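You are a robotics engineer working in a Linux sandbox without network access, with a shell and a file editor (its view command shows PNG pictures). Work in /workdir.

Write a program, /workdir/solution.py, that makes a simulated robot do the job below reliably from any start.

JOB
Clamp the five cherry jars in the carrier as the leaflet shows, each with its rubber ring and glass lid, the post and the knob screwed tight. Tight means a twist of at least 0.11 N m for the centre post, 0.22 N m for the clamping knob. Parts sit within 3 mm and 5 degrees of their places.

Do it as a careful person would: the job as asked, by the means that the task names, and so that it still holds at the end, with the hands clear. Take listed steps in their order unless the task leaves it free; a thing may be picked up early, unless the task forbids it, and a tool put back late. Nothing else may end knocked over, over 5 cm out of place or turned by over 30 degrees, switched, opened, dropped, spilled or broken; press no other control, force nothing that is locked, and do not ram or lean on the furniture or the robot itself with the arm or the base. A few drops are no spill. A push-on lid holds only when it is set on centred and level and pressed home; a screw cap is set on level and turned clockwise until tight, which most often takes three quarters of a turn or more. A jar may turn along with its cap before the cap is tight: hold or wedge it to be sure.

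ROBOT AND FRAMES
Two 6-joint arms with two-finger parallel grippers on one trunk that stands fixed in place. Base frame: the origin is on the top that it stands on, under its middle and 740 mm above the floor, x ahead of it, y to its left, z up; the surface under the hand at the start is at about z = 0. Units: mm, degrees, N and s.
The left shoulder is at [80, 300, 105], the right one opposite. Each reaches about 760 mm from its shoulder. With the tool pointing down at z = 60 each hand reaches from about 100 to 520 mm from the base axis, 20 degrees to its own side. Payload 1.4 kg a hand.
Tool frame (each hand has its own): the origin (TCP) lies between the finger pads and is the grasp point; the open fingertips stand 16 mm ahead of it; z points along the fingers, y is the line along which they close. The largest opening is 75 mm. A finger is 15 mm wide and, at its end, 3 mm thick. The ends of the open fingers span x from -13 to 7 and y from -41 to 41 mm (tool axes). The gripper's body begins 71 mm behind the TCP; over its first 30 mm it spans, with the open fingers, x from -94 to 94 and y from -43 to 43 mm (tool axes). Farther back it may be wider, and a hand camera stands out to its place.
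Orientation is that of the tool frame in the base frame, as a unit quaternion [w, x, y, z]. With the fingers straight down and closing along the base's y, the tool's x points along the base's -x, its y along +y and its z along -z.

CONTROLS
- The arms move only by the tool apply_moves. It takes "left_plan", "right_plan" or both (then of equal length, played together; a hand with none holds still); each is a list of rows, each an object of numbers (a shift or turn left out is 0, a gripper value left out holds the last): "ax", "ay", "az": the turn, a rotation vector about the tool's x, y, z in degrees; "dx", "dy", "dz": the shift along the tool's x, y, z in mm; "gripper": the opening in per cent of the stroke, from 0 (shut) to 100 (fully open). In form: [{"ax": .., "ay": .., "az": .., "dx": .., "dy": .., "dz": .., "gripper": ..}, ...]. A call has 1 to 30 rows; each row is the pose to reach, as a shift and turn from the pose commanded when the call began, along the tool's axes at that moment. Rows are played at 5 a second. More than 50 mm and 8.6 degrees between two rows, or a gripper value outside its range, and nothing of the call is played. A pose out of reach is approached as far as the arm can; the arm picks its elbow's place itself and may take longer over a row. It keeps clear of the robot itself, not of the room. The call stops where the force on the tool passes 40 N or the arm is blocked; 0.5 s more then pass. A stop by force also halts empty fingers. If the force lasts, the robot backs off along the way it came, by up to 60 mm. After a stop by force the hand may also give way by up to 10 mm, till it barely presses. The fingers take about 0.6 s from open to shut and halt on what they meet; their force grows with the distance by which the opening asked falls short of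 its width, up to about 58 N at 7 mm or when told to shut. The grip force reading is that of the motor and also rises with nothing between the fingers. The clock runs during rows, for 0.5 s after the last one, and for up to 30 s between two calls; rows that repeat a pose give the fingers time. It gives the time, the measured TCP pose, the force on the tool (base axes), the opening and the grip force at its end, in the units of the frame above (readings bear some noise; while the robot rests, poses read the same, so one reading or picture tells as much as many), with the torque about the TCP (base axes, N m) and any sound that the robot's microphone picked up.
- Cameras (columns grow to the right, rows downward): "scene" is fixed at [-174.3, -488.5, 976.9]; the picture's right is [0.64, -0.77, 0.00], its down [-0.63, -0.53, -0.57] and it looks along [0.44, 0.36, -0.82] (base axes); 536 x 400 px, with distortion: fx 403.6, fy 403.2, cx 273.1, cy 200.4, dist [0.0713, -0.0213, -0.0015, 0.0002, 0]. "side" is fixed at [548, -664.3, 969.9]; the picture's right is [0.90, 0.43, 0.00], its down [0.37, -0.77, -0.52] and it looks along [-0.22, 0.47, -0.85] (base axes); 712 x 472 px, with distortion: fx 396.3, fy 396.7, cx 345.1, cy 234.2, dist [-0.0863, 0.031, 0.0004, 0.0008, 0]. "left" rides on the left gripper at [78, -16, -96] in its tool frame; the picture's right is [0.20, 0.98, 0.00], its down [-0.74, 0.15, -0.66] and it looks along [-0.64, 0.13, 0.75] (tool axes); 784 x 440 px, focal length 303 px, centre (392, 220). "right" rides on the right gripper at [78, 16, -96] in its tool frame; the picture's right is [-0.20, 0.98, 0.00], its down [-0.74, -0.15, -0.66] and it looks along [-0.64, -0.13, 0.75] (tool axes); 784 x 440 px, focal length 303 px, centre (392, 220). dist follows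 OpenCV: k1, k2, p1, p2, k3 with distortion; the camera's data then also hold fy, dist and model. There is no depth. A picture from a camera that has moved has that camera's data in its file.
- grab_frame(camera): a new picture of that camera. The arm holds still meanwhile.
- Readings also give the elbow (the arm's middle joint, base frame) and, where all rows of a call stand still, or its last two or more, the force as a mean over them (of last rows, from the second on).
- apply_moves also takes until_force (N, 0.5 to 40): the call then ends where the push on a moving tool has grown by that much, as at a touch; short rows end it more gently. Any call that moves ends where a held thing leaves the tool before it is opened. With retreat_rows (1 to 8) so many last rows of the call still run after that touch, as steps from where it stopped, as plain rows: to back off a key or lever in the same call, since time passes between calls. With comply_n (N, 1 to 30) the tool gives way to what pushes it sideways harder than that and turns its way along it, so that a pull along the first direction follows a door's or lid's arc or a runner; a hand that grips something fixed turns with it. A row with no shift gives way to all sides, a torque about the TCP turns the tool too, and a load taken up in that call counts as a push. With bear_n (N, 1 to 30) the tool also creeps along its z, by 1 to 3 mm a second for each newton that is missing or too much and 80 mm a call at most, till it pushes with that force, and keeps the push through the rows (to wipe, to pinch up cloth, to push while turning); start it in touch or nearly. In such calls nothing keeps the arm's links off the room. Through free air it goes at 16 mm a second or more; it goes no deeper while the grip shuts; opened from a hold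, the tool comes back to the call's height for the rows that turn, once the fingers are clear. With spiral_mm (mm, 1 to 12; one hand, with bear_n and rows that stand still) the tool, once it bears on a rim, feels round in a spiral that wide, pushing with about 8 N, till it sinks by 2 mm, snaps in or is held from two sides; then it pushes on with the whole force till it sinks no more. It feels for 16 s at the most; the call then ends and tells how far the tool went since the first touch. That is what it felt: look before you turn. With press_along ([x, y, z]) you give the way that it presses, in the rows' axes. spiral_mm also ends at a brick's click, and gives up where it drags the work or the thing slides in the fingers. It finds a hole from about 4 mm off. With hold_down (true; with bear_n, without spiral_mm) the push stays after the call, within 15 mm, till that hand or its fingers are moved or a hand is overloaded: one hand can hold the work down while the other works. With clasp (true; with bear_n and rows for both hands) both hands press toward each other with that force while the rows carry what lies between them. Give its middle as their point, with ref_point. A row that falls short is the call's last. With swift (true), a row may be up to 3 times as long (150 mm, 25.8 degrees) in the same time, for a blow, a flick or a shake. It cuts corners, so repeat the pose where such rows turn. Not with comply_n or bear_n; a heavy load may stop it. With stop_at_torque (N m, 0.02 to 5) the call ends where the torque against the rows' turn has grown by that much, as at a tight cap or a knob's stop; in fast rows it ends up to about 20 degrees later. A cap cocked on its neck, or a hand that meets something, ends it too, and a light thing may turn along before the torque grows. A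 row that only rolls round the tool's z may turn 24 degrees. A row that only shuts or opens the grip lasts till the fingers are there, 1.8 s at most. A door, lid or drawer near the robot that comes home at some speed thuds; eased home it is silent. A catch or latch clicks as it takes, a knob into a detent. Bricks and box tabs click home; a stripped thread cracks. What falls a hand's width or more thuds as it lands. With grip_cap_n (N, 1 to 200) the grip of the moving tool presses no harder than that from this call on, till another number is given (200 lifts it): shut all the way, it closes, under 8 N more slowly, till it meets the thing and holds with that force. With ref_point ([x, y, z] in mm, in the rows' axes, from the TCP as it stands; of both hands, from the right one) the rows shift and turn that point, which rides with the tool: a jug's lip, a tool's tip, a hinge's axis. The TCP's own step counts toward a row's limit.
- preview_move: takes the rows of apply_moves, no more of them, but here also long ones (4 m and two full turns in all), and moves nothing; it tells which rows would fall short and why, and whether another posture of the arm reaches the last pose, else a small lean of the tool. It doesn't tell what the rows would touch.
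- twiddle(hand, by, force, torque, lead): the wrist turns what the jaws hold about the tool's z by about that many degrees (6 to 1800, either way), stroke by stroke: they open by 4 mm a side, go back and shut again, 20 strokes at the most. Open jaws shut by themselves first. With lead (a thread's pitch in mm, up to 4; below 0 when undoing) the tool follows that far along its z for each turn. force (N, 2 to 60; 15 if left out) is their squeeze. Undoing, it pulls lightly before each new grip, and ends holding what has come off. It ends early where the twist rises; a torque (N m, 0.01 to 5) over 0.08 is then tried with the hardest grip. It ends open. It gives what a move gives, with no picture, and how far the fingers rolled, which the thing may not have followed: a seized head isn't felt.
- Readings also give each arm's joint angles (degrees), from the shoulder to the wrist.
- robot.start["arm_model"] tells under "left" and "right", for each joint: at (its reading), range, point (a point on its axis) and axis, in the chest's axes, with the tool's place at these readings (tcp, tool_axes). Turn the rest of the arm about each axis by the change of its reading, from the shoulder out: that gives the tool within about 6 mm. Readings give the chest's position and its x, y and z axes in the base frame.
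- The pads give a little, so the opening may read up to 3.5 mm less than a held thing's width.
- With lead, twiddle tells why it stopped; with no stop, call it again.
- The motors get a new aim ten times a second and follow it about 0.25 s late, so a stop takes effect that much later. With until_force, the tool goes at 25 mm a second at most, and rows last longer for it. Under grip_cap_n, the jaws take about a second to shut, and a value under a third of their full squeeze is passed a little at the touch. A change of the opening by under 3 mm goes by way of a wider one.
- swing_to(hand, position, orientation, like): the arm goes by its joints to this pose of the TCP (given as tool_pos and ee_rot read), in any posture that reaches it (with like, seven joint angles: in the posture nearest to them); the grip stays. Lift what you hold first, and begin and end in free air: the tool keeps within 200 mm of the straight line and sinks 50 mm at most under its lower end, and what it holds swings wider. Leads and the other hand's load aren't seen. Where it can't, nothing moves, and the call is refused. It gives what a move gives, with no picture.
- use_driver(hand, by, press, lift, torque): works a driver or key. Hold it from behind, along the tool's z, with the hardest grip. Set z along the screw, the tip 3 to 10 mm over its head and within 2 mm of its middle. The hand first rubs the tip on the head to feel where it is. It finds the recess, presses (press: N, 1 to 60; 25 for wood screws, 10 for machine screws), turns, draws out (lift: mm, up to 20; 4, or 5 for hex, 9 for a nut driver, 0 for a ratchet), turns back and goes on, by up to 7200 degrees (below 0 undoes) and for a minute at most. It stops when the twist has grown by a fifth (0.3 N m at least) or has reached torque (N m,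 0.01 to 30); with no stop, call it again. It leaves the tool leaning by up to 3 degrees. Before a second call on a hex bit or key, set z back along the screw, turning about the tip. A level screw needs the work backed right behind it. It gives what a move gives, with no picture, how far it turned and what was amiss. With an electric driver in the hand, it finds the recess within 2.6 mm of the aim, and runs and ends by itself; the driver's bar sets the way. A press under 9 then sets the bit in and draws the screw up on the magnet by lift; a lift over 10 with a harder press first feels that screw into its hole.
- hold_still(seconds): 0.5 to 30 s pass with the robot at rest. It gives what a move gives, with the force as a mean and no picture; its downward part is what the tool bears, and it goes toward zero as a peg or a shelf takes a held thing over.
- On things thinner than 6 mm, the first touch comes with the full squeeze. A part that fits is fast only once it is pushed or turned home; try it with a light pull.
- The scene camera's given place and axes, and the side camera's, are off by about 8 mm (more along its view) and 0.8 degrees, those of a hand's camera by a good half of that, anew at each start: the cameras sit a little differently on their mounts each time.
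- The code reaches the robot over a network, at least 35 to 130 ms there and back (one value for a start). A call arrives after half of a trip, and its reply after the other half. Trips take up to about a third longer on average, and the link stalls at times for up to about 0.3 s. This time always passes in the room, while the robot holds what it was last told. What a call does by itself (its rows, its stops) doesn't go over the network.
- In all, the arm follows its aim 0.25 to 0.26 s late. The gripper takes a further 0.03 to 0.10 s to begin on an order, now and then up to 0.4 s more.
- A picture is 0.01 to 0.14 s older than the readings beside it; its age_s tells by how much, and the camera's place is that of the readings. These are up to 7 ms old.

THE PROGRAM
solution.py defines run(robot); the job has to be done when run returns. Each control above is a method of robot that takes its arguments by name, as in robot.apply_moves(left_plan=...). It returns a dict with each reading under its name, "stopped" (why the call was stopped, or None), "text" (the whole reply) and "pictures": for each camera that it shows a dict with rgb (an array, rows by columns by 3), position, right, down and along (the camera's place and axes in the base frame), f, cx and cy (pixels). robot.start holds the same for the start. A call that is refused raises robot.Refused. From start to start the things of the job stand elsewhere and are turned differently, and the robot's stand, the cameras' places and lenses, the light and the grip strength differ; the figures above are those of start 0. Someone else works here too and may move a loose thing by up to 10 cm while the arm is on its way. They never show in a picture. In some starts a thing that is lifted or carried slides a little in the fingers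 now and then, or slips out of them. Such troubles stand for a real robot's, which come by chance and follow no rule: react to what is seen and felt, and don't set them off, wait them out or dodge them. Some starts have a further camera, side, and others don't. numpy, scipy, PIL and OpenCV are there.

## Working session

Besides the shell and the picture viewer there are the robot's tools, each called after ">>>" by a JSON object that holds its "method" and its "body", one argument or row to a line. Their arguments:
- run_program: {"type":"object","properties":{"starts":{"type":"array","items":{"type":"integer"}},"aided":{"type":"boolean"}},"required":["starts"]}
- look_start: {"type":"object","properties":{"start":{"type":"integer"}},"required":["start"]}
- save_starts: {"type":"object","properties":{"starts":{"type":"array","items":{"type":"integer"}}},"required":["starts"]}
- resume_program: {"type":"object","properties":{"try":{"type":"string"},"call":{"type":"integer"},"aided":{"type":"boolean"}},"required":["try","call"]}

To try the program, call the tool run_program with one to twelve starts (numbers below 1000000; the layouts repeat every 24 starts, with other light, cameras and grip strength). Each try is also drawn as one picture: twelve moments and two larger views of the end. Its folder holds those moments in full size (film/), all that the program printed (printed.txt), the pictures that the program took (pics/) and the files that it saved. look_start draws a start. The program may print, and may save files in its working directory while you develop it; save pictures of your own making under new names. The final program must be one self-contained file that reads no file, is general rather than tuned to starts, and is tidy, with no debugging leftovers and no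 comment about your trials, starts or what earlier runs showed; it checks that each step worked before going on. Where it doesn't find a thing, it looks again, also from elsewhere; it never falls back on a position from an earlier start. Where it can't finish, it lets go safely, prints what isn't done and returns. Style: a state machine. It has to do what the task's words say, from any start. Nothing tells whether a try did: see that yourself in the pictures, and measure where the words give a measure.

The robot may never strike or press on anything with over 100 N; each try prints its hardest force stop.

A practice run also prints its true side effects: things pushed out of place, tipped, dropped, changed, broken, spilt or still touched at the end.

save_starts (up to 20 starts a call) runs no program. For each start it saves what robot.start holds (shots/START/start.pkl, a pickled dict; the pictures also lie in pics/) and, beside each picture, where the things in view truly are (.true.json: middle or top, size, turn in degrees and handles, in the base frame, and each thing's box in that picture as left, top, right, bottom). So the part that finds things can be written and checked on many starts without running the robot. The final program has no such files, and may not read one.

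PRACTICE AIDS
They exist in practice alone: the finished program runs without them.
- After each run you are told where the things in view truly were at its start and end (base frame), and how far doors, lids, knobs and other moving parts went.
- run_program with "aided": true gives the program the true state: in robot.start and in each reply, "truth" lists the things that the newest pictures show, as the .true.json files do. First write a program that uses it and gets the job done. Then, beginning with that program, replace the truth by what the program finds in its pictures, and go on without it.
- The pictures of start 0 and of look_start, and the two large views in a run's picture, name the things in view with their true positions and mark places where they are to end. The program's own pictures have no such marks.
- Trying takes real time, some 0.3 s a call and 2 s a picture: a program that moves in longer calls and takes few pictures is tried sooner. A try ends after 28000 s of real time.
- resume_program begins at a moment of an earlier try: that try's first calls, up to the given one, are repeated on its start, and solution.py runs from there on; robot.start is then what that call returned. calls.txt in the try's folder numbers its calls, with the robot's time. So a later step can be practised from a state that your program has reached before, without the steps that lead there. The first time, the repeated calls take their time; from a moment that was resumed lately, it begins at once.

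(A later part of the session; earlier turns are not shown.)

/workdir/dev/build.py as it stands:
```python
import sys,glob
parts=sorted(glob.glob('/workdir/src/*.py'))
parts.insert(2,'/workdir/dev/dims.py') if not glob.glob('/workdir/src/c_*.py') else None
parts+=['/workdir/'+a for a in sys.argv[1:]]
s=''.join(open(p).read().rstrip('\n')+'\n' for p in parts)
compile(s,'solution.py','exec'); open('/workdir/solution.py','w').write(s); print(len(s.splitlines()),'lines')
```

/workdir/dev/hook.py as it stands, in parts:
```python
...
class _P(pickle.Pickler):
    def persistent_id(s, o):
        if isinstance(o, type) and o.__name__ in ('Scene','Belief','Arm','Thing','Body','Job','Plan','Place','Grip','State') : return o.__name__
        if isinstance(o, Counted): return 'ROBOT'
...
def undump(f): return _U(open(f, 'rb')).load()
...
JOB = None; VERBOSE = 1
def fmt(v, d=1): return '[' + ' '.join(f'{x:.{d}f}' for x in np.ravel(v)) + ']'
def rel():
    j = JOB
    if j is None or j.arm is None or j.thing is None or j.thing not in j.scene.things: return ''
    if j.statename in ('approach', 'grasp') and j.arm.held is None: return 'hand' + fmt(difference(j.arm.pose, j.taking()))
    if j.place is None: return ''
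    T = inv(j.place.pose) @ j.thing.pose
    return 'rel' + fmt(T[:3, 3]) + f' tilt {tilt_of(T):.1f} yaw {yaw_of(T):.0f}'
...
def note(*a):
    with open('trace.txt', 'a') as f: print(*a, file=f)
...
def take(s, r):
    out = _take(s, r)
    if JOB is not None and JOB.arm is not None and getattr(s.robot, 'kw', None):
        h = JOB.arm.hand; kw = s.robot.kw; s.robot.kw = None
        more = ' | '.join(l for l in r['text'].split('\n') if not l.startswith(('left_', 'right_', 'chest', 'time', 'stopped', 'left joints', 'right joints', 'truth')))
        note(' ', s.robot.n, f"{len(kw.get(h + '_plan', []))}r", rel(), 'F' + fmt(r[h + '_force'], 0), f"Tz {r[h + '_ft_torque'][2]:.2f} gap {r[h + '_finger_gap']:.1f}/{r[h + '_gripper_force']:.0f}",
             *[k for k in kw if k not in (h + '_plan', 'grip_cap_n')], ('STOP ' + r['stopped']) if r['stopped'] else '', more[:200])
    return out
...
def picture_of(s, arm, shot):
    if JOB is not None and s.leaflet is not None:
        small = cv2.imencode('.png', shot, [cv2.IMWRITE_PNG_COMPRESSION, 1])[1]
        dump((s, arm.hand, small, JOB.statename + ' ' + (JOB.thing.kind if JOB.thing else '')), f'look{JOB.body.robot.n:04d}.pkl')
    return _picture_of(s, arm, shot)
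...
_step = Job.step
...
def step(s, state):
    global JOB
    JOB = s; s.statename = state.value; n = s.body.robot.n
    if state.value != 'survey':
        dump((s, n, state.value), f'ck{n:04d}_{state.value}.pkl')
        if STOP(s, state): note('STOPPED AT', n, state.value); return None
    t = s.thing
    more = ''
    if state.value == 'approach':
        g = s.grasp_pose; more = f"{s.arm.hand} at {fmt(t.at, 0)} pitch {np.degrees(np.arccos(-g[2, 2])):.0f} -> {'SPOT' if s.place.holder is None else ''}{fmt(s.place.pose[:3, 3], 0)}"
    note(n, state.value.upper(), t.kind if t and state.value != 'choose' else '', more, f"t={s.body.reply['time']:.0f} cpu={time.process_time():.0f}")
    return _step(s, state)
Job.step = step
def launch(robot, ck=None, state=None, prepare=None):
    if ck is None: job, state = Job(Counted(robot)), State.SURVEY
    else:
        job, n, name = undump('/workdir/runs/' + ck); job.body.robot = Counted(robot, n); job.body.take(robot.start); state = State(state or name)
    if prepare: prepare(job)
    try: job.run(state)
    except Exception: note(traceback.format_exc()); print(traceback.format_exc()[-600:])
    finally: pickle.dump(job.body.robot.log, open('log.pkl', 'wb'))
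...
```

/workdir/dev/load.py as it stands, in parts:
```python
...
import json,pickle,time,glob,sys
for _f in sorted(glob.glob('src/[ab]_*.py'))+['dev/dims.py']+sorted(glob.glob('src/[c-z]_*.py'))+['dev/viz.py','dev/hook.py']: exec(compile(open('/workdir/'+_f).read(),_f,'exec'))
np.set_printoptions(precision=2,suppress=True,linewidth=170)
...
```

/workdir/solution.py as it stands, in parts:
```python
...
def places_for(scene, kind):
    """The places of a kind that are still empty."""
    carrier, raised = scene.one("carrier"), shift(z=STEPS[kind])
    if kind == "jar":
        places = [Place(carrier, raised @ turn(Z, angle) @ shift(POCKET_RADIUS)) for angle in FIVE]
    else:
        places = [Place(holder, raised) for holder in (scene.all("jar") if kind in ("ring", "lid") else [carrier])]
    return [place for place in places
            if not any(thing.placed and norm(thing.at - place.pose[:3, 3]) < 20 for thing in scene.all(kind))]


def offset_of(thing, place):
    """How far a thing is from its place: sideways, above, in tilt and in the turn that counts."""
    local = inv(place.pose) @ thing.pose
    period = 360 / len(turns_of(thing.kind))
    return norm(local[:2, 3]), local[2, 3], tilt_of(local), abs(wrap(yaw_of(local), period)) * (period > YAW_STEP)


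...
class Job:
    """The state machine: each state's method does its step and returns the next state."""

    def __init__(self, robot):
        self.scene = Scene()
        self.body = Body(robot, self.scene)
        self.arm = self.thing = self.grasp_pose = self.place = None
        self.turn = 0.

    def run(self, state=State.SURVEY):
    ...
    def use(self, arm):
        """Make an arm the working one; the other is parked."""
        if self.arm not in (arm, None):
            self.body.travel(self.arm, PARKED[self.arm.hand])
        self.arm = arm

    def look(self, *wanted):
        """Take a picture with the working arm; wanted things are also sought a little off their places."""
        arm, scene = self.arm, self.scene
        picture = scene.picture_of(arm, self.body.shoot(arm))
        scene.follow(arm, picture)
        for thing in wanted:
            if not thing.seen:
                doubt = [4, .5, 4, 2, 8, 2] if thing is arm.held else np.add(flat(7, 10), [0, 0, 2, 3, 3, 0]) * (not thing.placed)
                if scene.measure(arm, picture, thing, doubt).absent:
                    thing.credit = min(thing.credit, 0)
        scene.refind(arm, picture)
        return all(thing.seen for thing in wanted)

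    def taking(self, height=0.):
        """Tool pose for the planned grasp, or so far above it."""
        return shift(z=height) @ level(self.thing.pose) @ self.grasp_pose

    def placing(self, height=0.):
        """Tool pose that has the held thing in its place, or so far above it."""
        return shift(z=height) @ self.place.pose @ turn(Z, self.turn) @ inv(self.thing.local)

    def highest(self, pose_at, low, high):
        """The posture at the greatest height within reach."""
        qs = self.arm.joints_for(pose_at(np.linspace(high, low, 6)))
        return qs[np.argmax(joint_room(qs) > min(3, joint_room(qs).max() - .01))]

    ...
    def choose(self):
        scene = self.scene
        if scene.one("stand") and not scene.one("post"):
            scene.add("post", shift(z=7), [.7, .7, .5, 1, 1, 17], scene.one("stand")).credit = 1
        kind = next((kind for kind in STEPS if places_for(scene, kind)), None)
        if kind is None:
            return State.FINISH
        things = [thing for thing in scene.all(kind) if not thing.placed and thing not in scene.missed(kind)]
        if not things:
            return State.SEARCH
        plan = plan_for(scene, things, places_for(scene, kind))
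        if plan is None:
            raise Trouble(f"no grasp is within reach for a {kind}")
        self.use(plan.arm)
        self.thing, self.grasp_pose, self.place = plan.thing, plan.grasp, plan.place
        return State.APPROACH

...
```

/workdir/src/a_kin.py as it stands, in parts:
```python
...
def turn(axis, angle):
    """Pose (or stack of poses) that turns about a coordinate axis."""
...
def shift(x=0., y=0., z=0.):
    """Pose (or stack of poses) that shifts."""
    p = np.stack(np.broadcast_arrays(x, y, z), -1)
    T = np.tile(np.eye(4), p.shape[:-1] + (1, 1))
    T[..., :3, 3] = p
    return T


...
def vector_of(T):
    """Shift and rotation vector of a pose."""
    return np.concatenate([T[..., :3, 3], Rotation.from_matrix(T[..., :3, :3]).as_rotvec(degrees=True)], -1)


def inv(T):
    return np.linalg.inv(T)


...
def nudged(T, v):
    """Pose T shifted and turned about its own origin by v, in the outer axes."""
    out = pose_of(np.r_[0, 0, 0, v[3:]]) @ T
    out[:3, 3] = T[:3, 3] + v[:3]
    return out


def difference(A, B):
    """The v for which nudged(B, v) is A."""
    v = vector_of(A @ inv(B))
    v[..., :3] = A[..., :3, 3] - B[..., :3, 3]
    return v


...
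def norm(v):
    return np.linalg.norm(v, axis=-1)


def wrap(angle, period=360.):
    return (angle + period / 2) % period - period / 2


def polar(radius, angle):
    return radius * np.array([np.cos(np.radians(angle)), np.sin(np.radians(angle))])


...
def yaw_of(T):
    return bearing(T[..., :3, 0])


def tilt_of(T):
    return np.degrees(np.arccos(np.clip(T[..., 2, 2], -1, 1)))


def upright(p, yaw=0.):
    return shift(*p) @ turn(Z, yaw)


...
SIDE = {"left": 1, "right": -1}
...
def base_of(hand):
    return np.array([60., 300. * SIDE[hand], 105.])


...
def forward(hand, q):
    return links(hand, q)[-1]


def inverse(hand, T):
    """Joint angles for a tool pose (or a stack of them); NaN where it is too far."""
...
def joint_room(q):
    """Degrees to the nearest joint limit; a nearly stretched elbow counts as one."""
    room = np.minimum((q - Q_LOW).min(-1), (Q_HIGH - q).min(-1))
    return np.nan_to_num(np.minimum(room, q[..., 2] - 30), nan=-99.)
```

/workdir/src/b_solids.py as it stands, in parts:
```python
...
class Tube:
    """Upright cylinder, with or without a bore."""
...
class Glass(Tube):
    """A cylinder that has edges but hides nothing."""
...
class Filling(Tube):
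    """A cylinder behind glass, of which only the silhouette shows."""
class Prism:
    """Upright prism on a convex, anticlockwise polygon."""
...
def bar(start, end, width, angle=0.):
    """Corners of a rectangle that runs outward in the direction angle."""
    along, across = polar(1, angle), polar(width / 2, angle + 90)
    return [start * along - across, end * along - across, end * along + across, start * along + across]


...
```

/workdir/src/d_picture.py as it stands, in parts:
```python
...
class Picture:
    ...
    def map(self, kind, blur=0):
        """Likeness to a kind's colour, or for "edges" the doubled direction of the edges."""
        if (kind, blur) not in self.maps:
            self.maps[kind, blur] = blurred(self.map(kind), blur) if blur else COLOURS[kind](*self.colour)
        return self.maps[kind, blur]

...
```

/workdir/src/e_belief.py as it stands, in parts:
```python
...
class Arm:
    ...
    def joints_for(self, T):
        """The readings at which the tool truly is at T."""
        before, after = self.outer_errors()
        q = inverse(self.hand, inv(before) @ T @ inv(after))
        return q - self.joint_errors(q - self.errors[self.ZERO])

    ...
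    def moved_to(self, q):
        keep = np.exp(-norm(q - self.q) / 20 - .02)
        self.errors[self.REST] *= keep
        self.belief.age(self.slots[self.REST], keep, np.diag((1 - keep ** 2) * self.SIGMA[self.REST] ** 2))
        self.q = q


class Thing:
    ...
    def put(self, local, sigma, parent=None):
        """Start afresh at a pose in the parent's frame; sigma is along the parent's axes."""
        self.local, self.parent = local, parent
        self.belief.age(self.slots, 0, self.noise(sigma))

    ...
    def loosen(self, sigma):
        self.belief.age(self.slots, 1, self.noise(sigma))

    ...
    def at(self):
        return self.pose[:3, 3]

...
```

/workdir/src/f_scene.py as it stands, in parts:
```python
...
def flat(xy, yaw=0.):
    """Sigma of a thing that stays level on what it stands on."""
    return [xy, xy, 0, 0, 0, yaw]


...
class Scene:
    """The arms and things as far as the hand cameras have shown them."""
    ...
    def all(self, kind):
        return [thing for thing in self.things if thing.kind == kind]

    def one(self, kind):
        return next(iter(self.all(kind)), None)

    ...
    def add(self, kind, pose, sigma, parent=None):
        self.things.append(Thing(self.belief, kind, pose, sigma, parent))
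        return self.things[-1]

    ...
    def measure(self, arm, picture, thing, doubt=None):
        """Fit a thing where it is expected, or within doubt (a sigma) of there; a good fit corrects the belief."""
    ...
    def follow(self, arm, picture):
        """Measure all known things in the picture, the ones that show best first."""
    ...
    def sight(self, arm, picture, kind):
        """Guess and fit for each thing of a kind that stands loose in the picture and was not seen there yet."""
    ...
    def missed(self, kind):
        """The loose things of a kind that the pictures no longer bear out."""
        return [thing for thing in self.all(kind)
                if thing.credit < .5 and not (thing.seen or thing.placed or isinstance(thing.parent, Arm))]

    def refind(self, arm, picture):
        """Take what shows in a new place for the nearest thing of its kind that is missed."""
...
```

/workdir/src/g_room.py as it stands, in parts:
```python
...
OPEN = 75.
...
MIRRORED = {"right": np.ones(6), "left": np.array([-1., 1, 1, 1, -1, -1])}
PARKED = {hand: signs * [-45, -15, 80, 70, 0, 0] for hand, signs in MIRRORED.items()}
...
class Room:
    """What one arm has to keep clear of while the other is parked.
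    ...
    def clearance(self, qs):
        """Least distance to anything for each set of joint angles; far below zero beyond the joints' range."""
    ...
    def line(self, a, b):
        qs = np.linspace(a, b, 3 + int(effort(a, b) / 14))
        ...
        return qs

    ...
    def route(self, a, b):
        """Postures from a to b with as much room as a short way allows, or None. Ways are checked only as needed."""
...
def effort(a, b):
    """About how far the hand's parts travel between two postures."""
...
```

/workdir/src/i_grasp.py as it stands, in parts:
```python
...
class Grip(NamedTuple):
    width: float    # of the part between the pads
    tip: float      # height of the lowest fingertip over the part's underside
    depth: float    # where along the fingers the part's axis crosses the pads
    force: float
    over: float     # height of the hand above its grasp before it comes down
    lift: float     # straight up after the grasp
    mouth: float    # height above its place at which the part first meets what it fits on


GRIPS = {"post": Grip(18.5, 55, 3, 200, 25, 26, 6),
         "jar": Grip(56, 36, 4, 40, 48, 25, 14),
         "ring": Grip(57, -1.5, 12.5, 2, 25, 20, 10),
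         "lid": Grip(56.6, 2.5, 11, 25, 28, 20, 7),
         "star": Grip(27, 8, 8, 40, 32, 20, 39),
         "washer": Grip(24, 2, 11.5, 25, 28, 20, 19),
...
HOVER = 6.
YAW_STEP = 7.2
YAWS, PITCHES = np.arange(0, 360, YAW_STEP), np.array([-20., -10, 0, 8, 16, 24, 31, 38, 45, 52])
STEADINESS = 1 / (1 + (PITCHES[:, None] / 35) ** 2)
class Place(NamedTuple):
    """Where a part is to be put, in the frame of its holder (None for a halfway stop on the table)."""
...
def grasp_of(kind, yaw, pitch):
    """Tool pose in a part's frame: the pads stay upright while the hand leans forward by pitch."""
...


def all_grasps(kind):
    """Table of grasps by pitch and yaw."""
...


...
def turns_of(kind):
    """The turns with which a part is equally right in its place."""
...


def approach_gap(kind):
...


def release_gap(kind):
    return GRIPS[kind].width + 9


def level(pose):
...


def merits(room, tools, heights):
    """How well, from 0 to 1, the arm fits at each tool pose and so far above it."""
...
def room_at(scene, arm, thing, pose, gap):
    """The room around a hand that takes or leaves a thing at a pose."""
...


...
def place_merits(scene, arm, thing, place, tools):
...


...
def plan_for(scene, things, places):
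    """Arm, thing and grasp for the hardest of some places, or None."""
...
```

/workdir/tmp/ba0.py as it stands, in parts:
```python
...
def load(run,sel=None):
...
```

```bash
cd /workdir; sed -n '14,40p' runs/013_start0/trace.txt | cut -c1-330; sed -n '18,60p' runs/013_start33/trace.txt | cut -c1-200
```

```text
  52 2r hand[0.6 0.9 -0.3 0.4 0.1 -0.0] F[-3 1 -1] Tz 0.02 gap 17.6/58  
  53 6r rel[36.5 -456.1 23.1] tilt 0.1 yaw -22 F[-3 0 -2] Tz 0.03 gap 17.6/58  
  54 LOOK seen rel[36.2 -456.5 23.7] tilt 0.1 yaw -20 kwlllslp inhand[0.7 0.0 -0.6 0.1 0.5 -2.7]
54 CARRY post  t=105 cpu=18
  55 21r rel[54.7 -49.1 72.4] tilt 8.3 yaw 34 F[1 1 -1] Tz -0.02 gap 17.6/58  
  56 LOOK seen rel[52.8 -50.6 76.8] tilt 9.4 yaw 33 rrrjlp inhand[0.7 0.0 -0.6 0.2 0.4 -2.4]
  57 6r rel[1.7 0.1 29.2] tilt 0.2 yaw 51 F[-0 -1 -2] Tz -0.02 gap 17.6/58  
  58 LOOK seen rel[1.6 -1.4 32.3] tilt 1.0 yaw 51 cjlp inhand[0.7 0.0 -0.7 0.2 0.3 -2.5]
  59 4r rel[1.4 1.4 11.1] tilt 0.2 yaw 51 F[0 -0 -1] Tz 0.03 gap 17.6/58  
  60 3r rel[1.4 1.3 11.1] tilt 0.3 yaw 51 F[0 1 -1] Tz 0.01 gap 17.6/58  
  61 3r rel[0.3 -0.2 11.4] tilt 0.1 yaw 50 F[-0 -1 -2] Tz 0.00 gap 17.6/58  
  62 LOOK seen rel[-0.4 -0.1 11.8] tilt 0.2 yaw 51 cjjlp inhand[0.6 -0.0 -0.6 0.2 0.2 -2.6]
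62 SEAT post  t=117 cpu=19
  63 3r rel[0.1 -0.3 8.5] tilt 0.4 yaw 50 F[1 -1 -1] Tz 0.05 gap 17.6/58  
  64 5r rel[0.9 -1.5 5.5] tilt 0.5 yaw 50 F[-0 0 8] Tz -0.01 gap 17.6/58  
  65 LOOK seen rel[-0.3 -1.4 7.3] tilt 0.5 yaw 50 cjjlp inhand[0.6 -0.0 -0.6 0.2 0.3 -2.7]
  66 3r rel[1.4 -1.5 6.3] tilt 1.0 yaw 50 F[-2 1 7] Tz 0.00 gap 17.6/58 bear_n spiral_mm press_along  the right tool went since the first touch: [0.3, -0.1, 0.0]
  67 LOOK seen rel[0.7 -1.7 7.2] tilt 1.1 yaw 50 cjlp inhand[0.5 -0.0 -0.6 0.1 0.2 -2.7]
Traceback (most recent call last):
  File "solution.py", line 1786, in launch
    try: job.run(state)
         ~~~~~~~^^^^^^^
  File "solution.py", line 1506, in run
    state = self.step(state)
  File "solution.py", line 1779, in step
    return _step(s, state)
  File "solution.py", line 1509, in step
  57 LOOK seen rel[1.8 -0.9 32.8] tilt 0.4 yaw 79 cljjjp inhand[0.6 0.1 -0.4 0.4 -0.4 -3.5]
70 SEAT post  t=130 cpu=19
  71 3r rel[-0.7 0.5 8.9] tilt 0.1 yaw 79 F[-0 0 -2] Tz 0.01 gap 17.8/58  
  72 5r rel[0.6 -0.1 3.7] tilt 0.3 yaw 79 F[2 3 3] Tz 0.04 gap 17.8/59  
72 SCREW post  t=134 cpu=19
  73 13r rel[1.1 -0.9 4.0] tilt 0.5 yaw 1 F[-3 -3 -2] Tz 0.02 gap 17.8/58 stop_at_torque  
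  74 LOOK seen rel[0.3 -0.4 4.0] tilt 0.6 yaw 1 cjrrjp inhand[0.5 0.1 -0.2 0.3 -0.4 -3.7]
  75 2r rel[1.5 1.1 3.5] tilt 0.8 yaw 1 F[1 1 0] Tz 0.01 gap 27.8/0  
  76 10r rel[1.7 0.0 3.4] tilt 0.2 yaw 60 F[2 5 1] Tz -0.02 gap 27.8/0  
  77 3r rel[0.5 -1.4 3.2] tilt 0.3 yaw 61 F[2 2 1] Tz -0.01 gap 27.8/0  
  78 3r rel[-0.0 -0.1 3.7] tilt 0.3 yaw 61 F[1 1 -1] Tz 0.01 gap 27.8/0  
  79 2r rel[-0.1 0.9 3.8] tilt 0.5 yaw 61 F[-1 -2 -0] Tz 0.02 gap 18.0/18  
  80 11r rel[0.8 2.6 4.4] tilt 0.4 yaw 1 F[4 6 2] Tz 0.00 gap 18.0/19 stop_at_torque  
  81 LOOK seen rel[0.2 0.5 4.1] tilt 0.4 yaw 1 crrp inhand[-0.5 0.1 -0.0 0.0 -0.4 -4.0]
  82 2r rel[-1.4 -0.7 3.1] tilt 0.1 yaw 1 F[2 3 2] Tz 0.01 gap 27.0/0  
  83 10r rel[-3.1 0.4 3.4] tilt 0.5 yaw 61 F[1 -1 0] Tz -0.07 gap 27.0/0  
  84 3r rel[-0.9 -0.1 4.2] tilt 0.2 yaw 62 F[1 4 2] Tz 0.00 gap 27.0/0  
  85 2r rel[1.6 2.8 5.0] tilt 0.8 yaw 62 F[-1 -3 -0] Tz -0.01 gap 18.0/17  
  86 10r rel[1.0 1.5 5.1] tilt 0.3 yaw 9 F[-2 -4 1] Tz 0.05 gap 18.0/16 stop_at_torque  
  87 LOOK seen rel[0.0 0.6 4.4] tilt 0.7 yaw 9 crrp inhand[0.3 0.1 1.3 -0.3 -0.9 -3.9]
  88 2r rel[-0.5 0.1 3.0] tilt 0.6 yaw 9 F[2 4 1] Tz 0.05 gap 27.0/0  
  89 10r rel[-1.1 -2.0 3.3] tilt 1.3 yaw 67 F[2 3 1] Tz 0.00 gap 27.0/0  
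  90 3r rel[-1.5 -1.7 3.9] tilt 0.6 yaw 69 F[2 4 2] Tz -0.01 gap 27.0/0  
  91 3r rel[-0.6 1.3 4.9] tilt 0.5 yaw 69 F[-3 -4 -0] Tz -0.03 gap 27.0/0  
  92 3r rel[-0.8 0.4 4.6] tilt 0.5 yaw 69 F[-0 -0 0] Tz -0.01 gap 27.0/0  
  93 2r rel[0.4 2.4 2.9] tilt 0.4 yaw 68 F[2 3 1] Tz -0.02 gap 18.0/18  
  94 12r rel[0.0 1.4 2.3] tilt 0.5 yaw 3 F[-2 -4 0] Tz 0.06 gap 18.0/18 stop_at_torque  
  95 LOOK seen rel[-0.0 0.6 3.4] tilt 0.3 yaw 3 crrp inhand[0.1 0.0 0.9 -0.2 -0.3 -3.5]
  96 2r rel[-1.1 -0.3 3.6] tilt 0.1 yaw 3 F[-0 -0 0] Tz 0.03 gap 27.0/0  
  97 10r rel[-0.4 -2.9 0.1] tilt 1.3 yaw 62 F[3 3 1] Tz -0.04 gap 27.0/0  
```

```bash
cd /workdir; cp -r src tmp/src_old; cat > src/c_parts.py <<'E'


# ---------------------------------------------------------------- the parts, each in a frame at the middle of its underside

FIVE = np.arange(5) * 72.
POCKET_RADIUS, RACK_HEIGHT = 66., 16.
POCKETS = polar(POCKET_RADIUS, FIVE).T

SOLIDS = {
    "carrier": [Tube(103, 0, 8, step=5), Tube(3.7, 8, 14.2)] + [Tube(32.1, 8, 22, 29, at, 4) for at in POCKETS],
    "jar": [Filling(25.6, 4, 61.2), Filling(19.5, 61.2, 70), Glass(28, 0, 65), Glass(22.2, 65, 72.5)],
    "ring": [Tube(28.5, 0, 3, 23), Prism(bar(26.5, 37.5, 11.7), 0, 3, 1.5)],
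    "lid": [Tube(28.5, 0, 13)],
    "star": [Tube(14.05, 4.3, 24, 4.5)] + [Prism(bar(10, POCKET_RADIUS, 13.8, angle), 4.3, 6.7, 5) for angle in FIVE]
            + [Tube(11.8, 1.5, 6.8, 0, at, 3) for at in POCKETS],
    "washer": [Tube(12, 0, 10, 4.1, step=1.5)],
    "knob": [Tube(18.2, 12.7, 24, step=2), Tube(10.7, 0, 12.7, step=2)],
    "stand": [Tube(27.8, 0, 7), Tube(20, 7, 24, 11.7)],
    "post": [Prism(polar(10.5, np.arange(0, 360, 60)).T, 0, 79), Tube(3.65, 79, 123.7, step=2)],
}
# Upright columns (x, y, radius, top) that cover each kind.
COLUMNS = {
    "carrier": [(0, 0, 103, 8), (0, 0, 4, 14.5)] + [(*at, 32.5, 22) for at in POCKETS],
    "jar": [(0, 0, 28, 66), (0, 0, 22.5, 75)],
    "ring": [(0, 0, 28.5, 3), (32, 0, 7.5, 3)],
    "lid": [(0, 0, 28.5, 13)],
    "star": [(0, 0, 14, 24)] + [(*polar(r, angle), width, 7) for angle in FIVE
                                for r, width in ((24, 7), (36, 7), (48, 7), (66, 11.5))],
    "washer": [(0, 0, 12, 10)],
    "knob": [(0, 0, 18.5, 24)],
    "stand": [(0, 0, 28, 7), (0, 0, 20, 24)],
    "post": [(0, 0, 10.5, 79), (0, 0, 5, 124)],
}
RADIUS = {kind: max(np.hypot(x, y) + radius for x, y, radius, _ in columns) for kind, columns in COLUMNS.items()}
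RADIUS["ring"] = 29.
HEIGHT = {kind: max(column[3] for column in columns) for kind, columns in COLUMNS.items()}
COUNT = {kind: 5 if kind in ("jar", "ring", "lid") else 1 for kind in SOLIDS}
# The turn after which a kind looks the same again; 0 for round ones.
PERIOD = dict.fromkeys(SOLIDS, 0) | {"carrier": 72, "ring": 360, "star": 72, "post": 60}
# How much less sharp than usual a kind's outline is, and how much later than its nearness suggests it is measured.
VAGUE = {"jar": 2, "stand": 2, "lid": 1.5, "post": 1.5, "knob": 1.5, "star": 1.3}
TRICKY = {"post": 4, "jar": 2, "stand": 2, "knob": 1.5, "washer": 1.5}
E
sed -i "s#\['dev/dims.py'\]+##" dev/load.py
cat > src/h_body.py <<'E'


# ---------------------------------------------------------------- moving

ROW_KEYS = ("dx", "dy", "dz", "ax", "ay", "az")


class Trouble(Exception):
    """A step did not go as planned."""


def paced(hand, qs, steps):
    """Rows along a run of postures, each at most its step (mm) long, with a gentle start and end."""
    if not np.isfinite(qs).all():
        raise Trouble("a pose is out of reach")
    poses = forward(hand, qs)
    moves = vector_of(inv(poses[:-1]) @ poses[1:])
    steps = np.broadcast_to(steps, len(qs))
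    lengths = np.maximum(norm(moves[:, :3]), 5.6 * norm(moves[:, 3:])) / np.minimum(steps[:-1], steps[1:])
    along = np.r_[0, np.cumsum(lengths + 1e-6)]
    weights = np.ones(int(along[-1]) + 3)
    weights[[0, -2, -1]] = .5, .5, 0
    stops = np.cumsum(weights) / weights.sum() * along[-1]
    return np.stack([np.interp(stops, along, joint) for joint in qs.T], 1)


class Body:
    """The robot's controls, in terms of where the tools truly are."""

    def __init__(self, robot, scene):
        self.robot, self.scene = robot, scene
        self.take(robot.start)

    def take(self, reply):
        self.reply = reply
        for hand, arm in self.scene.arms.items():
            read = shift(*reply[hand + "_tool_pos"])
            read[:3, :3] = Rotation.from_quat(np.roll(reply[hand + "_ee_rot"], -1)).as_matrix()
            arm.moved_to(inverse(hand, read))
            arm.gap = reply[hand + "_finger_gap"]
        return reply

    def attempt(self, arm, qs, gap=None, **options):
        """Play one row for each posture and return why that was stopped, if it was.

        The rows count from the measured pose, which takes out any lasting lag of the soft joints.
        """
        aim = forward(arm.hand, arm.q)
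        for start in range(0, len(qs), 30):
            poses = forward(arm.hand, qs[start:start + 30])
            rows = [dict(zip(ROW_KEYS, map(float, step))) for step in vector_of(inv(aim) @ poses)]
            if gap is not None:
                rows = [dict(row, gripper=min(100 * gap / OPEN, 100.)) for row in rows]
            try:
                stopped = self.take(self.robot.apply_moves(**{arm.hand + "_plan": rows}, **options))["stopped"]
            except self.robot.Refused as refusal:
                raise Trouble(f"a move was refused: {refusal}")
            if stopped:
                return stopped
            aim = poses[-1]
        return None

    def play(self, arm, qs, gap=None, **options):
        stopped = self.attempt(arm, qs, gap, **options)
        if stopped:
            raise Trouble(stopped)

    def glide(self, arm, pose, step=15.):
        """Move the tool in a straight line."""
        start = arm.pose
        way = difference(pose, start)
        qs = arm.joints_for(np.array([nudged(start, part * way) for part in np.linspace(0, 1, 9)]))
        self.play(arm, paced(arm.hand, qs, step))

    def settle(self, arm, pose, within, tries=2):
        """Correct the tool's place while the readings put it more than so many mm off."""
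        for _ in range(tries):
            if norm(difference(pose, arm.pose)[:3]) > within:
                self.glide(arm, pose)

    def sweep(self, arm, goal):
        """Go straight to a posture, high above the table."""
        self.play(arm, paced(arm.hand, np.linspace(arm.q, goal, 20), 44))

    def travel(self, arm, goal, short=0., gap=None):
        """Go to a posture by a clear way, or stop so far short of it."""
        room = Room(self.scene, arm, gap=max(gap or 0, arm.gap))
        qs = room.route(arm.q, goal) if np.isfinite(goal).all() else None
        if qs is None:
            raise Trouble("there is no clear way")
        if short:
            left = norm(forward(arm.hand, qs)[:, :3, 3] - forward(arm.hand, goal)[:3, 3]) + effort(qs, goal) / 4
            qs = qs[:max(np.argmax(left < 1.25 * short), 1)]
        if len(qs) > 1:
            self.play(arm, paced(arm.hand, qs, np.clip(room.clearance(qs), 10, 30 if arm.held else 42)), gap)

    def rise(self, arm, height):
        """Go up as far as may be, leaning within the plane of the fingers where the joints need that."""
        leans = turn(Y, np.array([0.] if arm.held else [0, 7, -7, 14, -14, 22, -22]))
        ends = (shift(z=height * np.array([1, .75, .5, .25]))[:, None] @ arm.pose @ leans).reshape(-1, 4, 4)
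        qs, room = arm.joints_for(ends), Room(self.scene, arm)
        fine = (joint_room(qs) > 1) & (room.clearance(qs) > min(room.clearance(arm.q)[0] - 3, 3))
        fine = fine if fine.any() else joint_room(qs) > 0
        if fine.any():
            self.glide(arm, ends[fine.argmax()], 9)

    def grip(self, arm, gap, force=200.):
        self.attempt(arm, np.tile(arm.q, (2, 1)), gap, grip_cap_n=force)

    def shoot(self, arm):
        return self.robot.grab_frame(camera=arm.hand)["pictures"][arm.hand]["rgb"]
E
python - <<'E'
p='/workdir/src/i_grasp.py'; s=open(p).read()
s=s.replace('''    force: float
''','''    force: float    # of the squeeze; 0 for a soft part, on which the fingers close to its width
''')
s=s.replace('"ring": Grip(57, -1.5, 12.5, 2, 25, 20, 10)','"ring": Grip(55, -2.5, 12, 0, 25, 20, 8)')
s=s.replace('''def release_gap(kind):
    return GRIPS[kind].width + 9''','''def release_gap(kind):
    return GRIPS[kind].width + 10''')
s+='''

class Stroke(NamedTuple):
    """How an arm turns a screwed part: its grasp, and the hand's yaws at which a stroke may begin and end."""
    merit: float
    arm: Arm
    grasp: np.ndarray
    first: float
    last: float


def stroke_for(scene, thing):
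    """The arm and lean that give the longest stroke."""
    kind, strokes = thing.kind, []
    for arm in scene.arms.values():
        room = room_at(scene, arm, thing, thing.pose, release_gap(kind) + 4)
        table = merits(room, upright(thing.at) @ all_grasps(kind), (-2 * (kind == "knob"), 0))
        entry = merits(room, upright(thing.at) @ all_grasps(kind), (GRIPS[kind].over * .6,)) > 0
        for steps in range(3, 28):
            window = np.min([np.roll(table, step, 1) for step in range(steps + 1)], 0) * entry
            worth = np.minimum(window, .45) * STEADINESS * (steps if kind == "knob" else min(steps, 9) + steps / 2)
            pitch, yaw = np.unravel_index(worth.argmax(), worth.shape)
            strokes.append(Stroke(worth.max(), arm, grasp_of(kind, 0., PITCHES[pitch]), YAWS[yaw], YAWS[yaw] - steps * YAW_STEP))
    return max(strokes, key=lambda stroke: stroke.merit)
'''
open(p,'w').write(s)
E
cat tmp/p2.py
```

```text
exec(open('dev/load.py').read())
for f in sorted(glob.glob('tmp/scene*.pkl'))[int(sys.argv[1])::2]:
    sc=undump(f); out=[]; t0=time.time()
    for a in sc.arms.values(): a.q=PARKED[a.hand]
    for i in range(60):
        kind=next((k for k in STEPS if places_for(sc,k)),None)
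        if not kind: break
        things=[t for t in sc.all(kind) if not t.placed]
        if not things:
            pl=places_for(sc,kind)[0]; t=sc.add(kind,pl.local,[1]*6,pl.holder); t.placed=True; out.append(kind+':none'); continue
        p=plan_for(sc,things,places_for(sc,kind))
        if p is None:
            out.append(kind.upper()+':FAIL'); pl=places_for(sc,kind)[0]; things[0].put(pl.local,[1]*6,pl.holder); things[0].placed=True; continue
        out.append(f"{kind[0]}{p.arm.hand[0].upper()}{np.degrees(np.arccos(-p.grasp[2,2])):.0f}{'>' if p.place.holder is None else ''}({p.merit*10:.0f})")
        p.thing.put(p.place.local,[1]*6,p.place.holder); p.thing.placed=p.place.holder is not None
    print(int(f[-6:-4])%24,fmt(sc.one('carrier').at[:2],0),f'{time.time()-t0:.0f}s',' '.join(out),flush=True)
```

```bash
cd /workdir; cat > src/j_job.py <<'E'


# ---------------------------------------------------------------- the job

# The leaflet's steps, with the height of each part on its holder.
STEPS = {"post": 8., "jar": 8., "ring": 65., "lid": 68., "star": 87.5, "washer": 111.5, "knob": 121.5}
TORQUES = {"post": .18, "knob": .33}
SURVEY = np.array([(25, -12, 78, 70, 0, 0), (22, 0, 95, 80, -45, 90), (0, 15, 75, 82, -45, 90), (-6, -16, 104, 83, 10, 85),
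                   (-30, 8, 85, 82, -45, 90), (-58, -3, 95, 83, -42, 90), (-88, 12, 72, 82, -40, 105),
                   (-45, -18, 104, 83, -10, -85), (-6, 15, 78, 81, 44, -105)], float)
PATIENCE, PECKS, STROKES = 70, 10, 90


def places_for(scene, kind):
    """The places of a kind that are still empty."""
    carrier, raised = scene.one("carrier"), shift(z=STEPS[kind])
    if kind == "jar":
        places = [Place(carrier, raised @ turn(Z, angle) @ shift(POCKET_RADIUS)) for angle in FIVE]
    else:
        places = [Place(holder, raised) for holder in (scene.all("jar") if kind in ("ring", "lid") else [carrier])]
    return [place for place in places
            if not any(thing.placed and norm(thing.at - place.pose[:3, 3]) < 20 for thing in scene.all(kind))]


def offset_of(thing, place):
    """How far a thing is from its place: sideways, above, in tilt and in the turn that counts."""
    local = inv(place.pose) @ thing.pose
    period = 360 / len(turns_of(thing.kind))
    return np.array([norm(local[:2, 3]), local[2, 3], tilt_of(local), abs(wrap(yaw_of(local), period)) * (period > YAW_STEP)])


class State(Enum):
    SURVEY = "survey"
    CHOOSE = "choose"
    SEARCH = "search"
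    APPROACH = "approach"
    GRASP = "grasp"
    CARRY = "carry"
    SEAT = "seat"
    RELEASE = "release"
    CHECK = "check"
    STRADDLE = "straddle"
    TIGHTEN = "tighten"
    RECOVER = "recover"
    FINISH = "finish"


class Job:
    """The state machine: each state's method does its step and returns the next state."""

    def __init__(self, robot):
        self.scene = Scene()
        self.body = Body(robot, self.scene)
        self.arm = self.thing = self.grasp_pose = self.place = self.stroke = None
        self.turn, self.patience, self.mishaps, self.tight = 0., PATIENCE, 0, set()

    def run(self, state=State.SURVEY):
        while state:
            self.patience -= 1
            try:
                state = self.step(state)
            except Trouble as trouble:
                print(f"Trouble in the step '{state.value}': {trouble}")
                state = State.RECOVER if self.patience > -30 else None

    def step(self, state):
        return getattr(self, state.value)()

    # ------------------------------------------------------------ shared moves

    def use(self, arm):
        """Make an arm the working one; the other is parked."""
        if self.arm not in (arm, None):
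            self.body.travel(self.arm, PARKED[self.arm.hand])
        self.arm = arm

    def look(self, *wanted):
        """Take a picture with the working arm; wanted things are also sought a little off their places."""
        arm, scene = self.arm, self.scene
        picture = scene.picture_of(arm, self.body.shoot(arm))
        scene.follow(arm, picture)
        for thing in wanted:
            if not thing.seen:
                doubt = [4, .5, 4, 2, 8, 2] if thing is arm.held else np.add(flat(7, 10), [0, 0, 2, 3, 3, 0]) * (not thing.placed)
                if scene.measure(arm, picture, thing, doubt).absent:
                    thing.credit = min(thing.credit, 0)
        scene.refind(arm, picture)

    def holds(self):
        """Whether the part is still between the fingers: by their gap or, for a soft part, by sight."""
        thing, grip = self.thing, GRIPS[self.thing.kind]
        if grip.force:
            return abs(self.arm.gap - grip.width) < 5
        return thing.credit > 0 and abs(thing.local[0, 3]) < 10 and thing.local[2, 3] < 16 + HEIGHT[thing.kind]

    def watch(self):
        """Look at the held part and its surroundings."""
        self.look(self.thing)
        if not self.holds():
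            raise Trouble(f"the {self.thing.kind} is not in the hand")

    def taking(self, height=0.):
        """Tool pose for the planned grasp, or so far above it."""
        return shift(z=height) @ level(self.thing.pose) @ self.grasp_pose

    def placing(self, height=0.):
        """Tool pose that has the held thing in its place, or so far above it."""
        return shift(z=height) @ self.place.pose @ turn(Z, self.turn) @ inv(self.thing.local)

    def highest(self, pose_at, low, high):
        """The posture at the greatest height within reach."""
        qs = self.arm.joints_for(pose_at(np.linspace(high, low, 6)))
        return qs[np.argmax(joint_room(qs) > min(3, joint_room(qs).max() - .01))]

    def push(self, pose):
        """Go down to a pose that something may be in the way of; returns how far short the hand stayed."""
        self.body.glide(self.arm, pose, 4)
        return max(self.arm.pose[2, 3] - pose[2, 3], 0)

    @property
    def mouth(self):
        return GRIPS[self.thing.kind].mouth * (self.place.holder is not None)

    # ------------------------------------------------------------ states

    def survey(self):
        scene, body, shots = self.scene, self.body, []
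        for hand, arm in scene.arms.items():
            body.sweep(arm, np.array([arm.q[0], -5, 72, 70, 0, 0]))
            body.sweep(arm, PARKED[hand])
        for hand, arm in scene.arms.items():
            for q in SURVEY:
                body.sweep(arm, MIRRORED[hand] * q)
                shots.append((arm, arm.q, body.shoot(arm)))
            body.sweep(arm, PARKED[hand])
        frontal = shots[::len(SURVEY)]
        scene.survey([shot for i, shot in enumerate(shots) if i % len(SURVEY)] + frontal)
        body.take(body.reply)
        return State.CHOOSE

    def choose(self):
        scene = self.scene
        if self.patience < 0:
            return State.FINISH
        if scene.one("stand") and not scene.one("post"):
            scene.add("post", shift(z=7), [.7, .7, .5, 1, 1, 17], scene.one("stand")).credit = 1
        for kind in STEPS:
            if places_for(scene, kind):
                break
            if kind in TORQUES and kind not in self.tight:
                self.thing = scene.one(kind)
                return State.STRADDLE
        else:
            return State.FINISH
        things, places = [thing for thing in scene.all(kind) if not thing.placed and thing not in scene.missed(kind)], places_for(scene, kind)
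        if not things:
            return State.SEARCH
        plan = plan_for(scene, things, places)
        if plan is None:
            raise Trouble(f"no grasp is within reach for a {kind}")
        self.use(plan.arm)
        self.thing, self.grasp_pose, self.place = plan.thing, plan.grasp, plan.place
        return State.APPROACH

    def search(self):
        return State.FINISH

    def approach(self):
        thing, planned = self.thing, self.thing.pose
        over = GRIPS[thing.kind].over
        for short in (90, 0):
            self.body.travel(self.arm, self.highest(self.taking, over, over + 15), short, approach_gap(thing.kind))
            self.look(thing)
            change = difference(thing.pose, planned)
            if thing.credit < .5 or norm(change[:3]) > 12 or abs(change[5]) > 12:
                return State.CHOOSE
        return State.GRASP

    def grasp(self):
        body, arm, thing, grip = self.body, self.arm, self.thing, GRIPS[self.thing.kind]
        planned = thing.at
        for height in (grip.over / 2.5, 0):
            body.glide(arm, self.taking(height), 8)
            self.look(thing)
            if thing.credit < .5 or norm(thing.at - planned) > 8:
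                raise Trouble(f"the {thing.kind} is not where it was")
        body.settle(arm, self.taking(), 1.4)
        body.grip(arm, 0 if grip.force else grip.width, grip.force or 200)
        if not -5 < arm.gap - grip.width < 3:
            raise Trouble(f"the fingers missed the {thing.kind}")
        local = inv(arm.pose) @ thing.pose
        local[1, 3] *= .2
        thing.put(local, [1, .4, .8, .7, 1.5, {"post": 10, "ring": 3, "star": 2}.get(thing.kind, 0)], arm)
        arm.held, self.mishaps = thing, 0
        body.rise(arm, grip.lift)
        self.watch()
        return State.CARRY

    def carry(self):
        body, arm, thing, place = self.body, self.arm, self.thing, self.place
        hover, planned, turns = self.mouth + HOVER, place.pose, turns_of(thing.kind)
        table = place_merits(self.scene, arm, thing, place, place.pose @ turn(Z, turns) @ inv(thing.local))
        if not table.any():
            raise Trouble(f"the {thing.kind} cannot be put down as it is held")
        self.turn = turns[table.argmax()]
        for short in (90, 0):
            body.travel(arm, self.highest(self.placing, hover, hover + 20), short)
            self.watch()
            if norm(place.pose[:3, 3] - planned[:3, 3]) > 12:
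                return State.CARRY
        body.glide(arm, self.placing(hover), 6)
        self.watch()
        return State.SEAT

    def seat(self):
        """Lower the part; where it lands on a rim or jams, lift it, aim anew and try again."""
        body, arm, thing, place, mouth = self.body, self.arm, self.thing, self.place, self.mouth
        screwed = thing.kind in TORQUES and mouth
        for peck in range(PECKS):
            aside = shift(*polar(.7 * (peck > 2), 137 * peck))
            short = 0
            if mouth:
                body.glide(arm, aside @ self.placing(mouth + 2), 4)
                body.settle(arm, aside @ self.placing(mouth + 2), .9, 1)
                short = self.push(aside @ self.placing(mouth - 4))
                self.watch()
            if not mouth or offset_of(thing, place)[1] < mouth - 1.8:
                if not screwed:
                    short = self.push(self.placing(-1.5 - GRIPS[thing.kind].tip * (GRIPS[thing.kind].tip < 0) * 1.6))
                    self.watch()
                if screwed or offset_of(thing, place)[1] < 3 - min(GRIPS[thing.kind].tip, 0):
                    if short > 2 and not screwed:
                        body.glide(arm, shift(z=short - 1) @ arm.pose)
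                    return State.RELEASE
            body.glide(arm, shift(z=short) @ self.placing(mouth + 4), 5)
        raise Trouble(f"the {thing.kind} does not go on")

    def release(self):
        body, arm, thing, place = self.body, self.arm, self.thing, self.place
        body.grip(arm, release_gap(thing.kind))
        pose = thing.pose if place.holder is None else inv(place.holder.pose) @ thing.pose
        pose[2, 3] += min(GRIPS[thing.kind].tip, 0)
        thing.put(pose, [1.5, 1.5, 2, 2, 2, 3 * bool(PERIOD[thing.kind])], place.holder)
        arm.held = None
        body.rise(arm, GRIPS[thing.kind].over)
        return State.CHECK

    def check(self):
        thing, place = self.thing, self.place
        self.look(thing)
        if place.holder is None:
            thing.put(upright([*thing.at[:2], 0], yaw_of(thing.pose)), flat(2, 2 * bool(PERIOD[thing.kind])))
            return State.CHOOSE
        above = offset_of(thing, place)[1] * (thing.kind in TORQUES)
        local = place.local @ upright([0, 0, above], yaw_of(inv(place.local) @ thing.local) * bool(PERIOD[thing.kind]))
        slack = .1 if thing.kind in TORQUES else .6
        thing.put(local, [slack, slack, .3 + bool(above), .2, .2, 2 * bool(PERIOD[thing.kind])], place.holder)
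        thing.placed, self.patience = True, PATIENCE
        return State.CHOOSE

    def turning(self, yaw, height=0.):
        """Tool pose at a yaw about the screwed part, or so far above it."""
        return shift(z=height) @ upright(self.thing.at) @ turn(Z, yaw) @ self.stroke.grasp

    def first_yaw(self):
        """Where the next stroke begins: on the post's flats, as far back as may be."""
        first = self.stroke.first
        return first - (first - yaw_of(self.thing.pose) - 30) % 60 * (self.thing.kind == "post")

    def straddle(self):
        body, thing = self.body, self.thing
        self.stroke = stroke_for(self.scene, thing)
        if self.stroke.merit <= 0:
            raise Trouble(f"no hand can turn the {thing.kind}")
        self.use(self.stroke.arm)
        over, yaw = GRIPS[thing.kind].over, self.first_yaw()
        body.travel(self.arm, self.highest(lambda height: self.turning(yaw, height), .6 * over, over + 10), 0, approach_gap(thing.kind))
        self.look(thing)
        body.glide(self.arm, self.turning(yaw, 5), 8)
        self.look(thing)
        return State.TIGHTEN

    def swing(self, start, end, press, step):
        """Rows that take the hand round the screwed part."""
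        return paced(self.arm.hand, self.arm.joints_for(self.turning(np.linspace(start, end, 25), -press)), step)

    def tighten(self):
        """Stroke by stroke, till the twist has risen twice in a row with the part down on its seat."""
        body, arm, thing, kind = self.body, self.arm, self.thing, self.thing.kind
        stops, yaw = 0, self.first_yaw()
        for _ in range(STROKES):
            body.glide(arm, self.turning(yaw))
            body.settle(arm, self.turning(yaw), 2, 1)
            body.grip(arm, 0, 25)
            if abs(arm.gap - GRIPS[kind].width) > 4:
                raise Trouble(f"the fingers missed the {kind}")
            before, above = arm.pose, thing.local[2, 3] - STEPS[kind]
            rows = self.swing(yaw, self.stroke.last, 1.5, 12 if stops else 44)
            stopped = body.attempt(arm, rows, stop_at_torque=TORQUES[kind])
            turned = difference(arm.pose, before)[5]
            thing.local = thing.local @ turn(Z, turned)
            thing.loosen([0, 0, .4, 0, 0, 5 * bool(PERIOD[kind])])
            thing.parent.loosen(flat(1, .7))
            body.grip(arm, release_gap(kind))
            self.look(thing)
            stops = stops + 1 if stopped else 0
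            if stops > 1:
                self.tight.add(kind)
                self.patience = PATIENCE
                body.rise(arm, GRIPS[kind].over)
                return State.CHOOSE
            reached, yaw = yaw + turned, self.first_yaw()
            body.play(arm, self.swing(reached, yaw, 0, 46))
        raise Trouble(f"the {kind} does not get tight")

    def recover(self):
        return None

    def finish(self):
        self.use(None)


def run(robot):
    Job(robot).run()
E
python - <<'E'
p='/workdir/dev/hook.py'; s=open(p).read()
s=s.replace("'Grip','State')","'Grip','State','Stroke')")
s=s.replace("""    if j.place is None: return ''
""","""    if j.statename in ('straddle', 'tighten'):
        c = j.thing.parent; d = inv(upright(j.thing.at)) @ j.arm.pose @ inv(j.stroke.grasp)
        return f'hand{fmt(d[:3, 3])} yaw {yaw_of(d):.0f} z {j.thing.local[2, 3]:.1f} carrier{fmt([*c.at[:2], yaw_of(c.pose)])}'
    if j.place is None: return ''
""")
s=s.replace("""    return _step(s, state)
""","""    try: return _step(s, state)
    except Trouble as e: note('TROUBLE', e); raise
""")
s=s.replace("('STOP ' + r['stopped'])","('STOP ' + r['stopped'][:110])")
s=s.replace("""    if state.value == 'approach':""","""    if state.value == 'tighten': more = f"{s.arm.hand} pitch {np.degrees(np.arccos(-s.stroke.grasp[2, 2])):.0f} {s.stroke.first:.0f}..{s.stroke.last:.0f}"
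    if state.value == 'approach':""")
s=s.replace("""def launch(""","""def truth_of(kind):
    return ' '.join(f"{fmt(t['centre'], 0)}y{t['yaw']:.0f}t{t['tilt']:.0f}" for t in JOB.body.robot.truth or [] if kind in t['name'])
def launch(""")
open(p,'w').write(s)
E
cat > tmp/p3.py <<'E'
exec(open('dev/load.py').read())
for f in sorted(glob.glob('tmp/scene*.pkl')):
    sc=undump(f); c=sc.one('carrier'); out=[]
    for a in sc.arms.values(): a.q=PARKED[a.hand]
    t0=time.time()
    for kind in STEPS:
        L=sc.all(kind)
        for i,pl in enumerate(places_for(sc,kind)):
            t=L[i] if i<len(L) else sc.add(kind,pl.local,[1]*6,pl.holder)
            t.put(pl.local,[1]*6,pl.holder); t.placed=True
        if kind in TORQUES:
            if kind=='knob': t.local=t.local@shift(z=8)
            s=stroke_for(sc,t); out.append(f"{kind} {s.arm.hand} p{np.degrees(np.arccos(-s.grasp[2,2])):.0f} {s.first-s.last:.0f} m{s.merit:.1f}")
    print(int(f[-6:-4])%24,fmt(c.at[:2],0),out,f'{time.time()-t0:.1f}')
E
timeout 300 python tmp/p3.py
```

```text
0 [304 -48] ['post left p0 194 m10.1', 'knob right p0 194 m12.2'] 0.5
3 [202 -98] ['post right p0 194 m10.1', 'knob right p0 194 m12.2'] 0.5
4 [327 1] ['post left p0 194 m10.1', 'knob left p16 108 m5.6'] 0.4
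5 [323 -57] ['post right p0 194 m10.1', 'knob right p16 151 m7.8'] 0.4
6 [256 273] ['post left p0 194 m10.1', 'knob left p8 144 m8.6'] 0.2
9 [328 50] ['post left p0 194 m10.1', 'knob left p8 144 m8.6'] 0.4
13 [260 -276] ['post right p0 194 m10.1', 'knob right p8 166 m9.8'] 0.2
14 [276 -303] ['post right p0 194 m10.1', 'knob right p8 130 m7.7'] 0.2
16 [329 53] ['post left p0 194 m10.1', 'knob left p8 187 m11.1'] 0.4
18 [173 -131] ['post right p0 194 m10.1', 'knob right p0 194 m12.2'] 0.4
20 [260 135] ['post left p0 194 m10.1', 'knob left p0 194 m12.2'] 0.4
22 [234 28] ['post left p0 194 m10.1', 'knob left p0 194 m12.2'] 0.5
```

```bash
cd /workdir; grep -n -B3 -A4 "STOP" runs/013_start33/trace.txt | cut -c1-260 | head -20; cat > dev/x.py <<'E'
_places_for=places_for
def places_for(scene,kind):
    if kind in ('ring','lid'):
        jars=sorted(scene.all('jar'),key=lambda j:min(abs(norm((j.at-base_of(h))[:2])-300) for h in SIDE))[:4]
        out=[]
        for j in jars:
            if not hasattr(j,'fixed'): j.fixed=True; j.local=j.local@turn(Z,180-yaw_of(j.local)); j.placed=True
            if not any(t.placed and t.parent is j for t in scene.all(kind)): out.append(Place(j,shift(z=STEPS[kind])))
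        return out
    return _places_for(scene,kind)
def run(robot):
    for k in list(STEPS):
        if k not in ('ring',): del STEPS[k]
    launch(robot)
    note(truth_of('ring')); note(truth_of('cherry'))
E
python dev/build.py dev/hook.py dev/x.py
```

```text
184-  221 2r rel[-2.9 -2.2 -3.6] tilt 1.8 yaw 3 F[3 3 2] Tz 0.04 gap 27.0/0  
185-  222 10r rel[-1.9 -0.6 -1.4] tilt 1.3 yaw 62 F[2 3 1] Tz 0.01 gap 27.0/0  
186-  223 2r rel[0.1 2.8 -1.1] tilt 0.9 yaw 62 F[2 3 2] Tz -0.02 gap 18.0/17  
187:  224 11r rel[0.1 3.4 -0.8] tilt 1.0 yaw 2 F[-2 -4 -1] Tz -0.01 gap 18.0/17 stop_at_torque STOP stopped in row 11 (right hand): the torque grew by the amount asked; the commanded pose is now the measured one 
188-  225 LOOK seen rel[-0.1 -0.4 -0.5] tilt 0.7 yaw 2 crrp inhand[-0.3 0.1 1.0 -0.3 0.3 -4.0]
189-225 RELEASE post  t=384 cpu=27
190-  226 2r rel[1.1 2.4 -0.5] tilt 0.4 yaw 2 F[-3 -4 -2] Tz -0.01 gap 27.0/0  
191-  227 5r rel[1.1 2.4 -0.5] tilt 0.4 yaw 2 F[2 2 -0] Tz 0.02 gap 27.0/0  right hand out of reach, approached as far as the arm can: row 2 (row 2: joint 4 at its end (1 is at the shoulder); short by 7.0 mm and 0.0 degrees)
1941 lines
```

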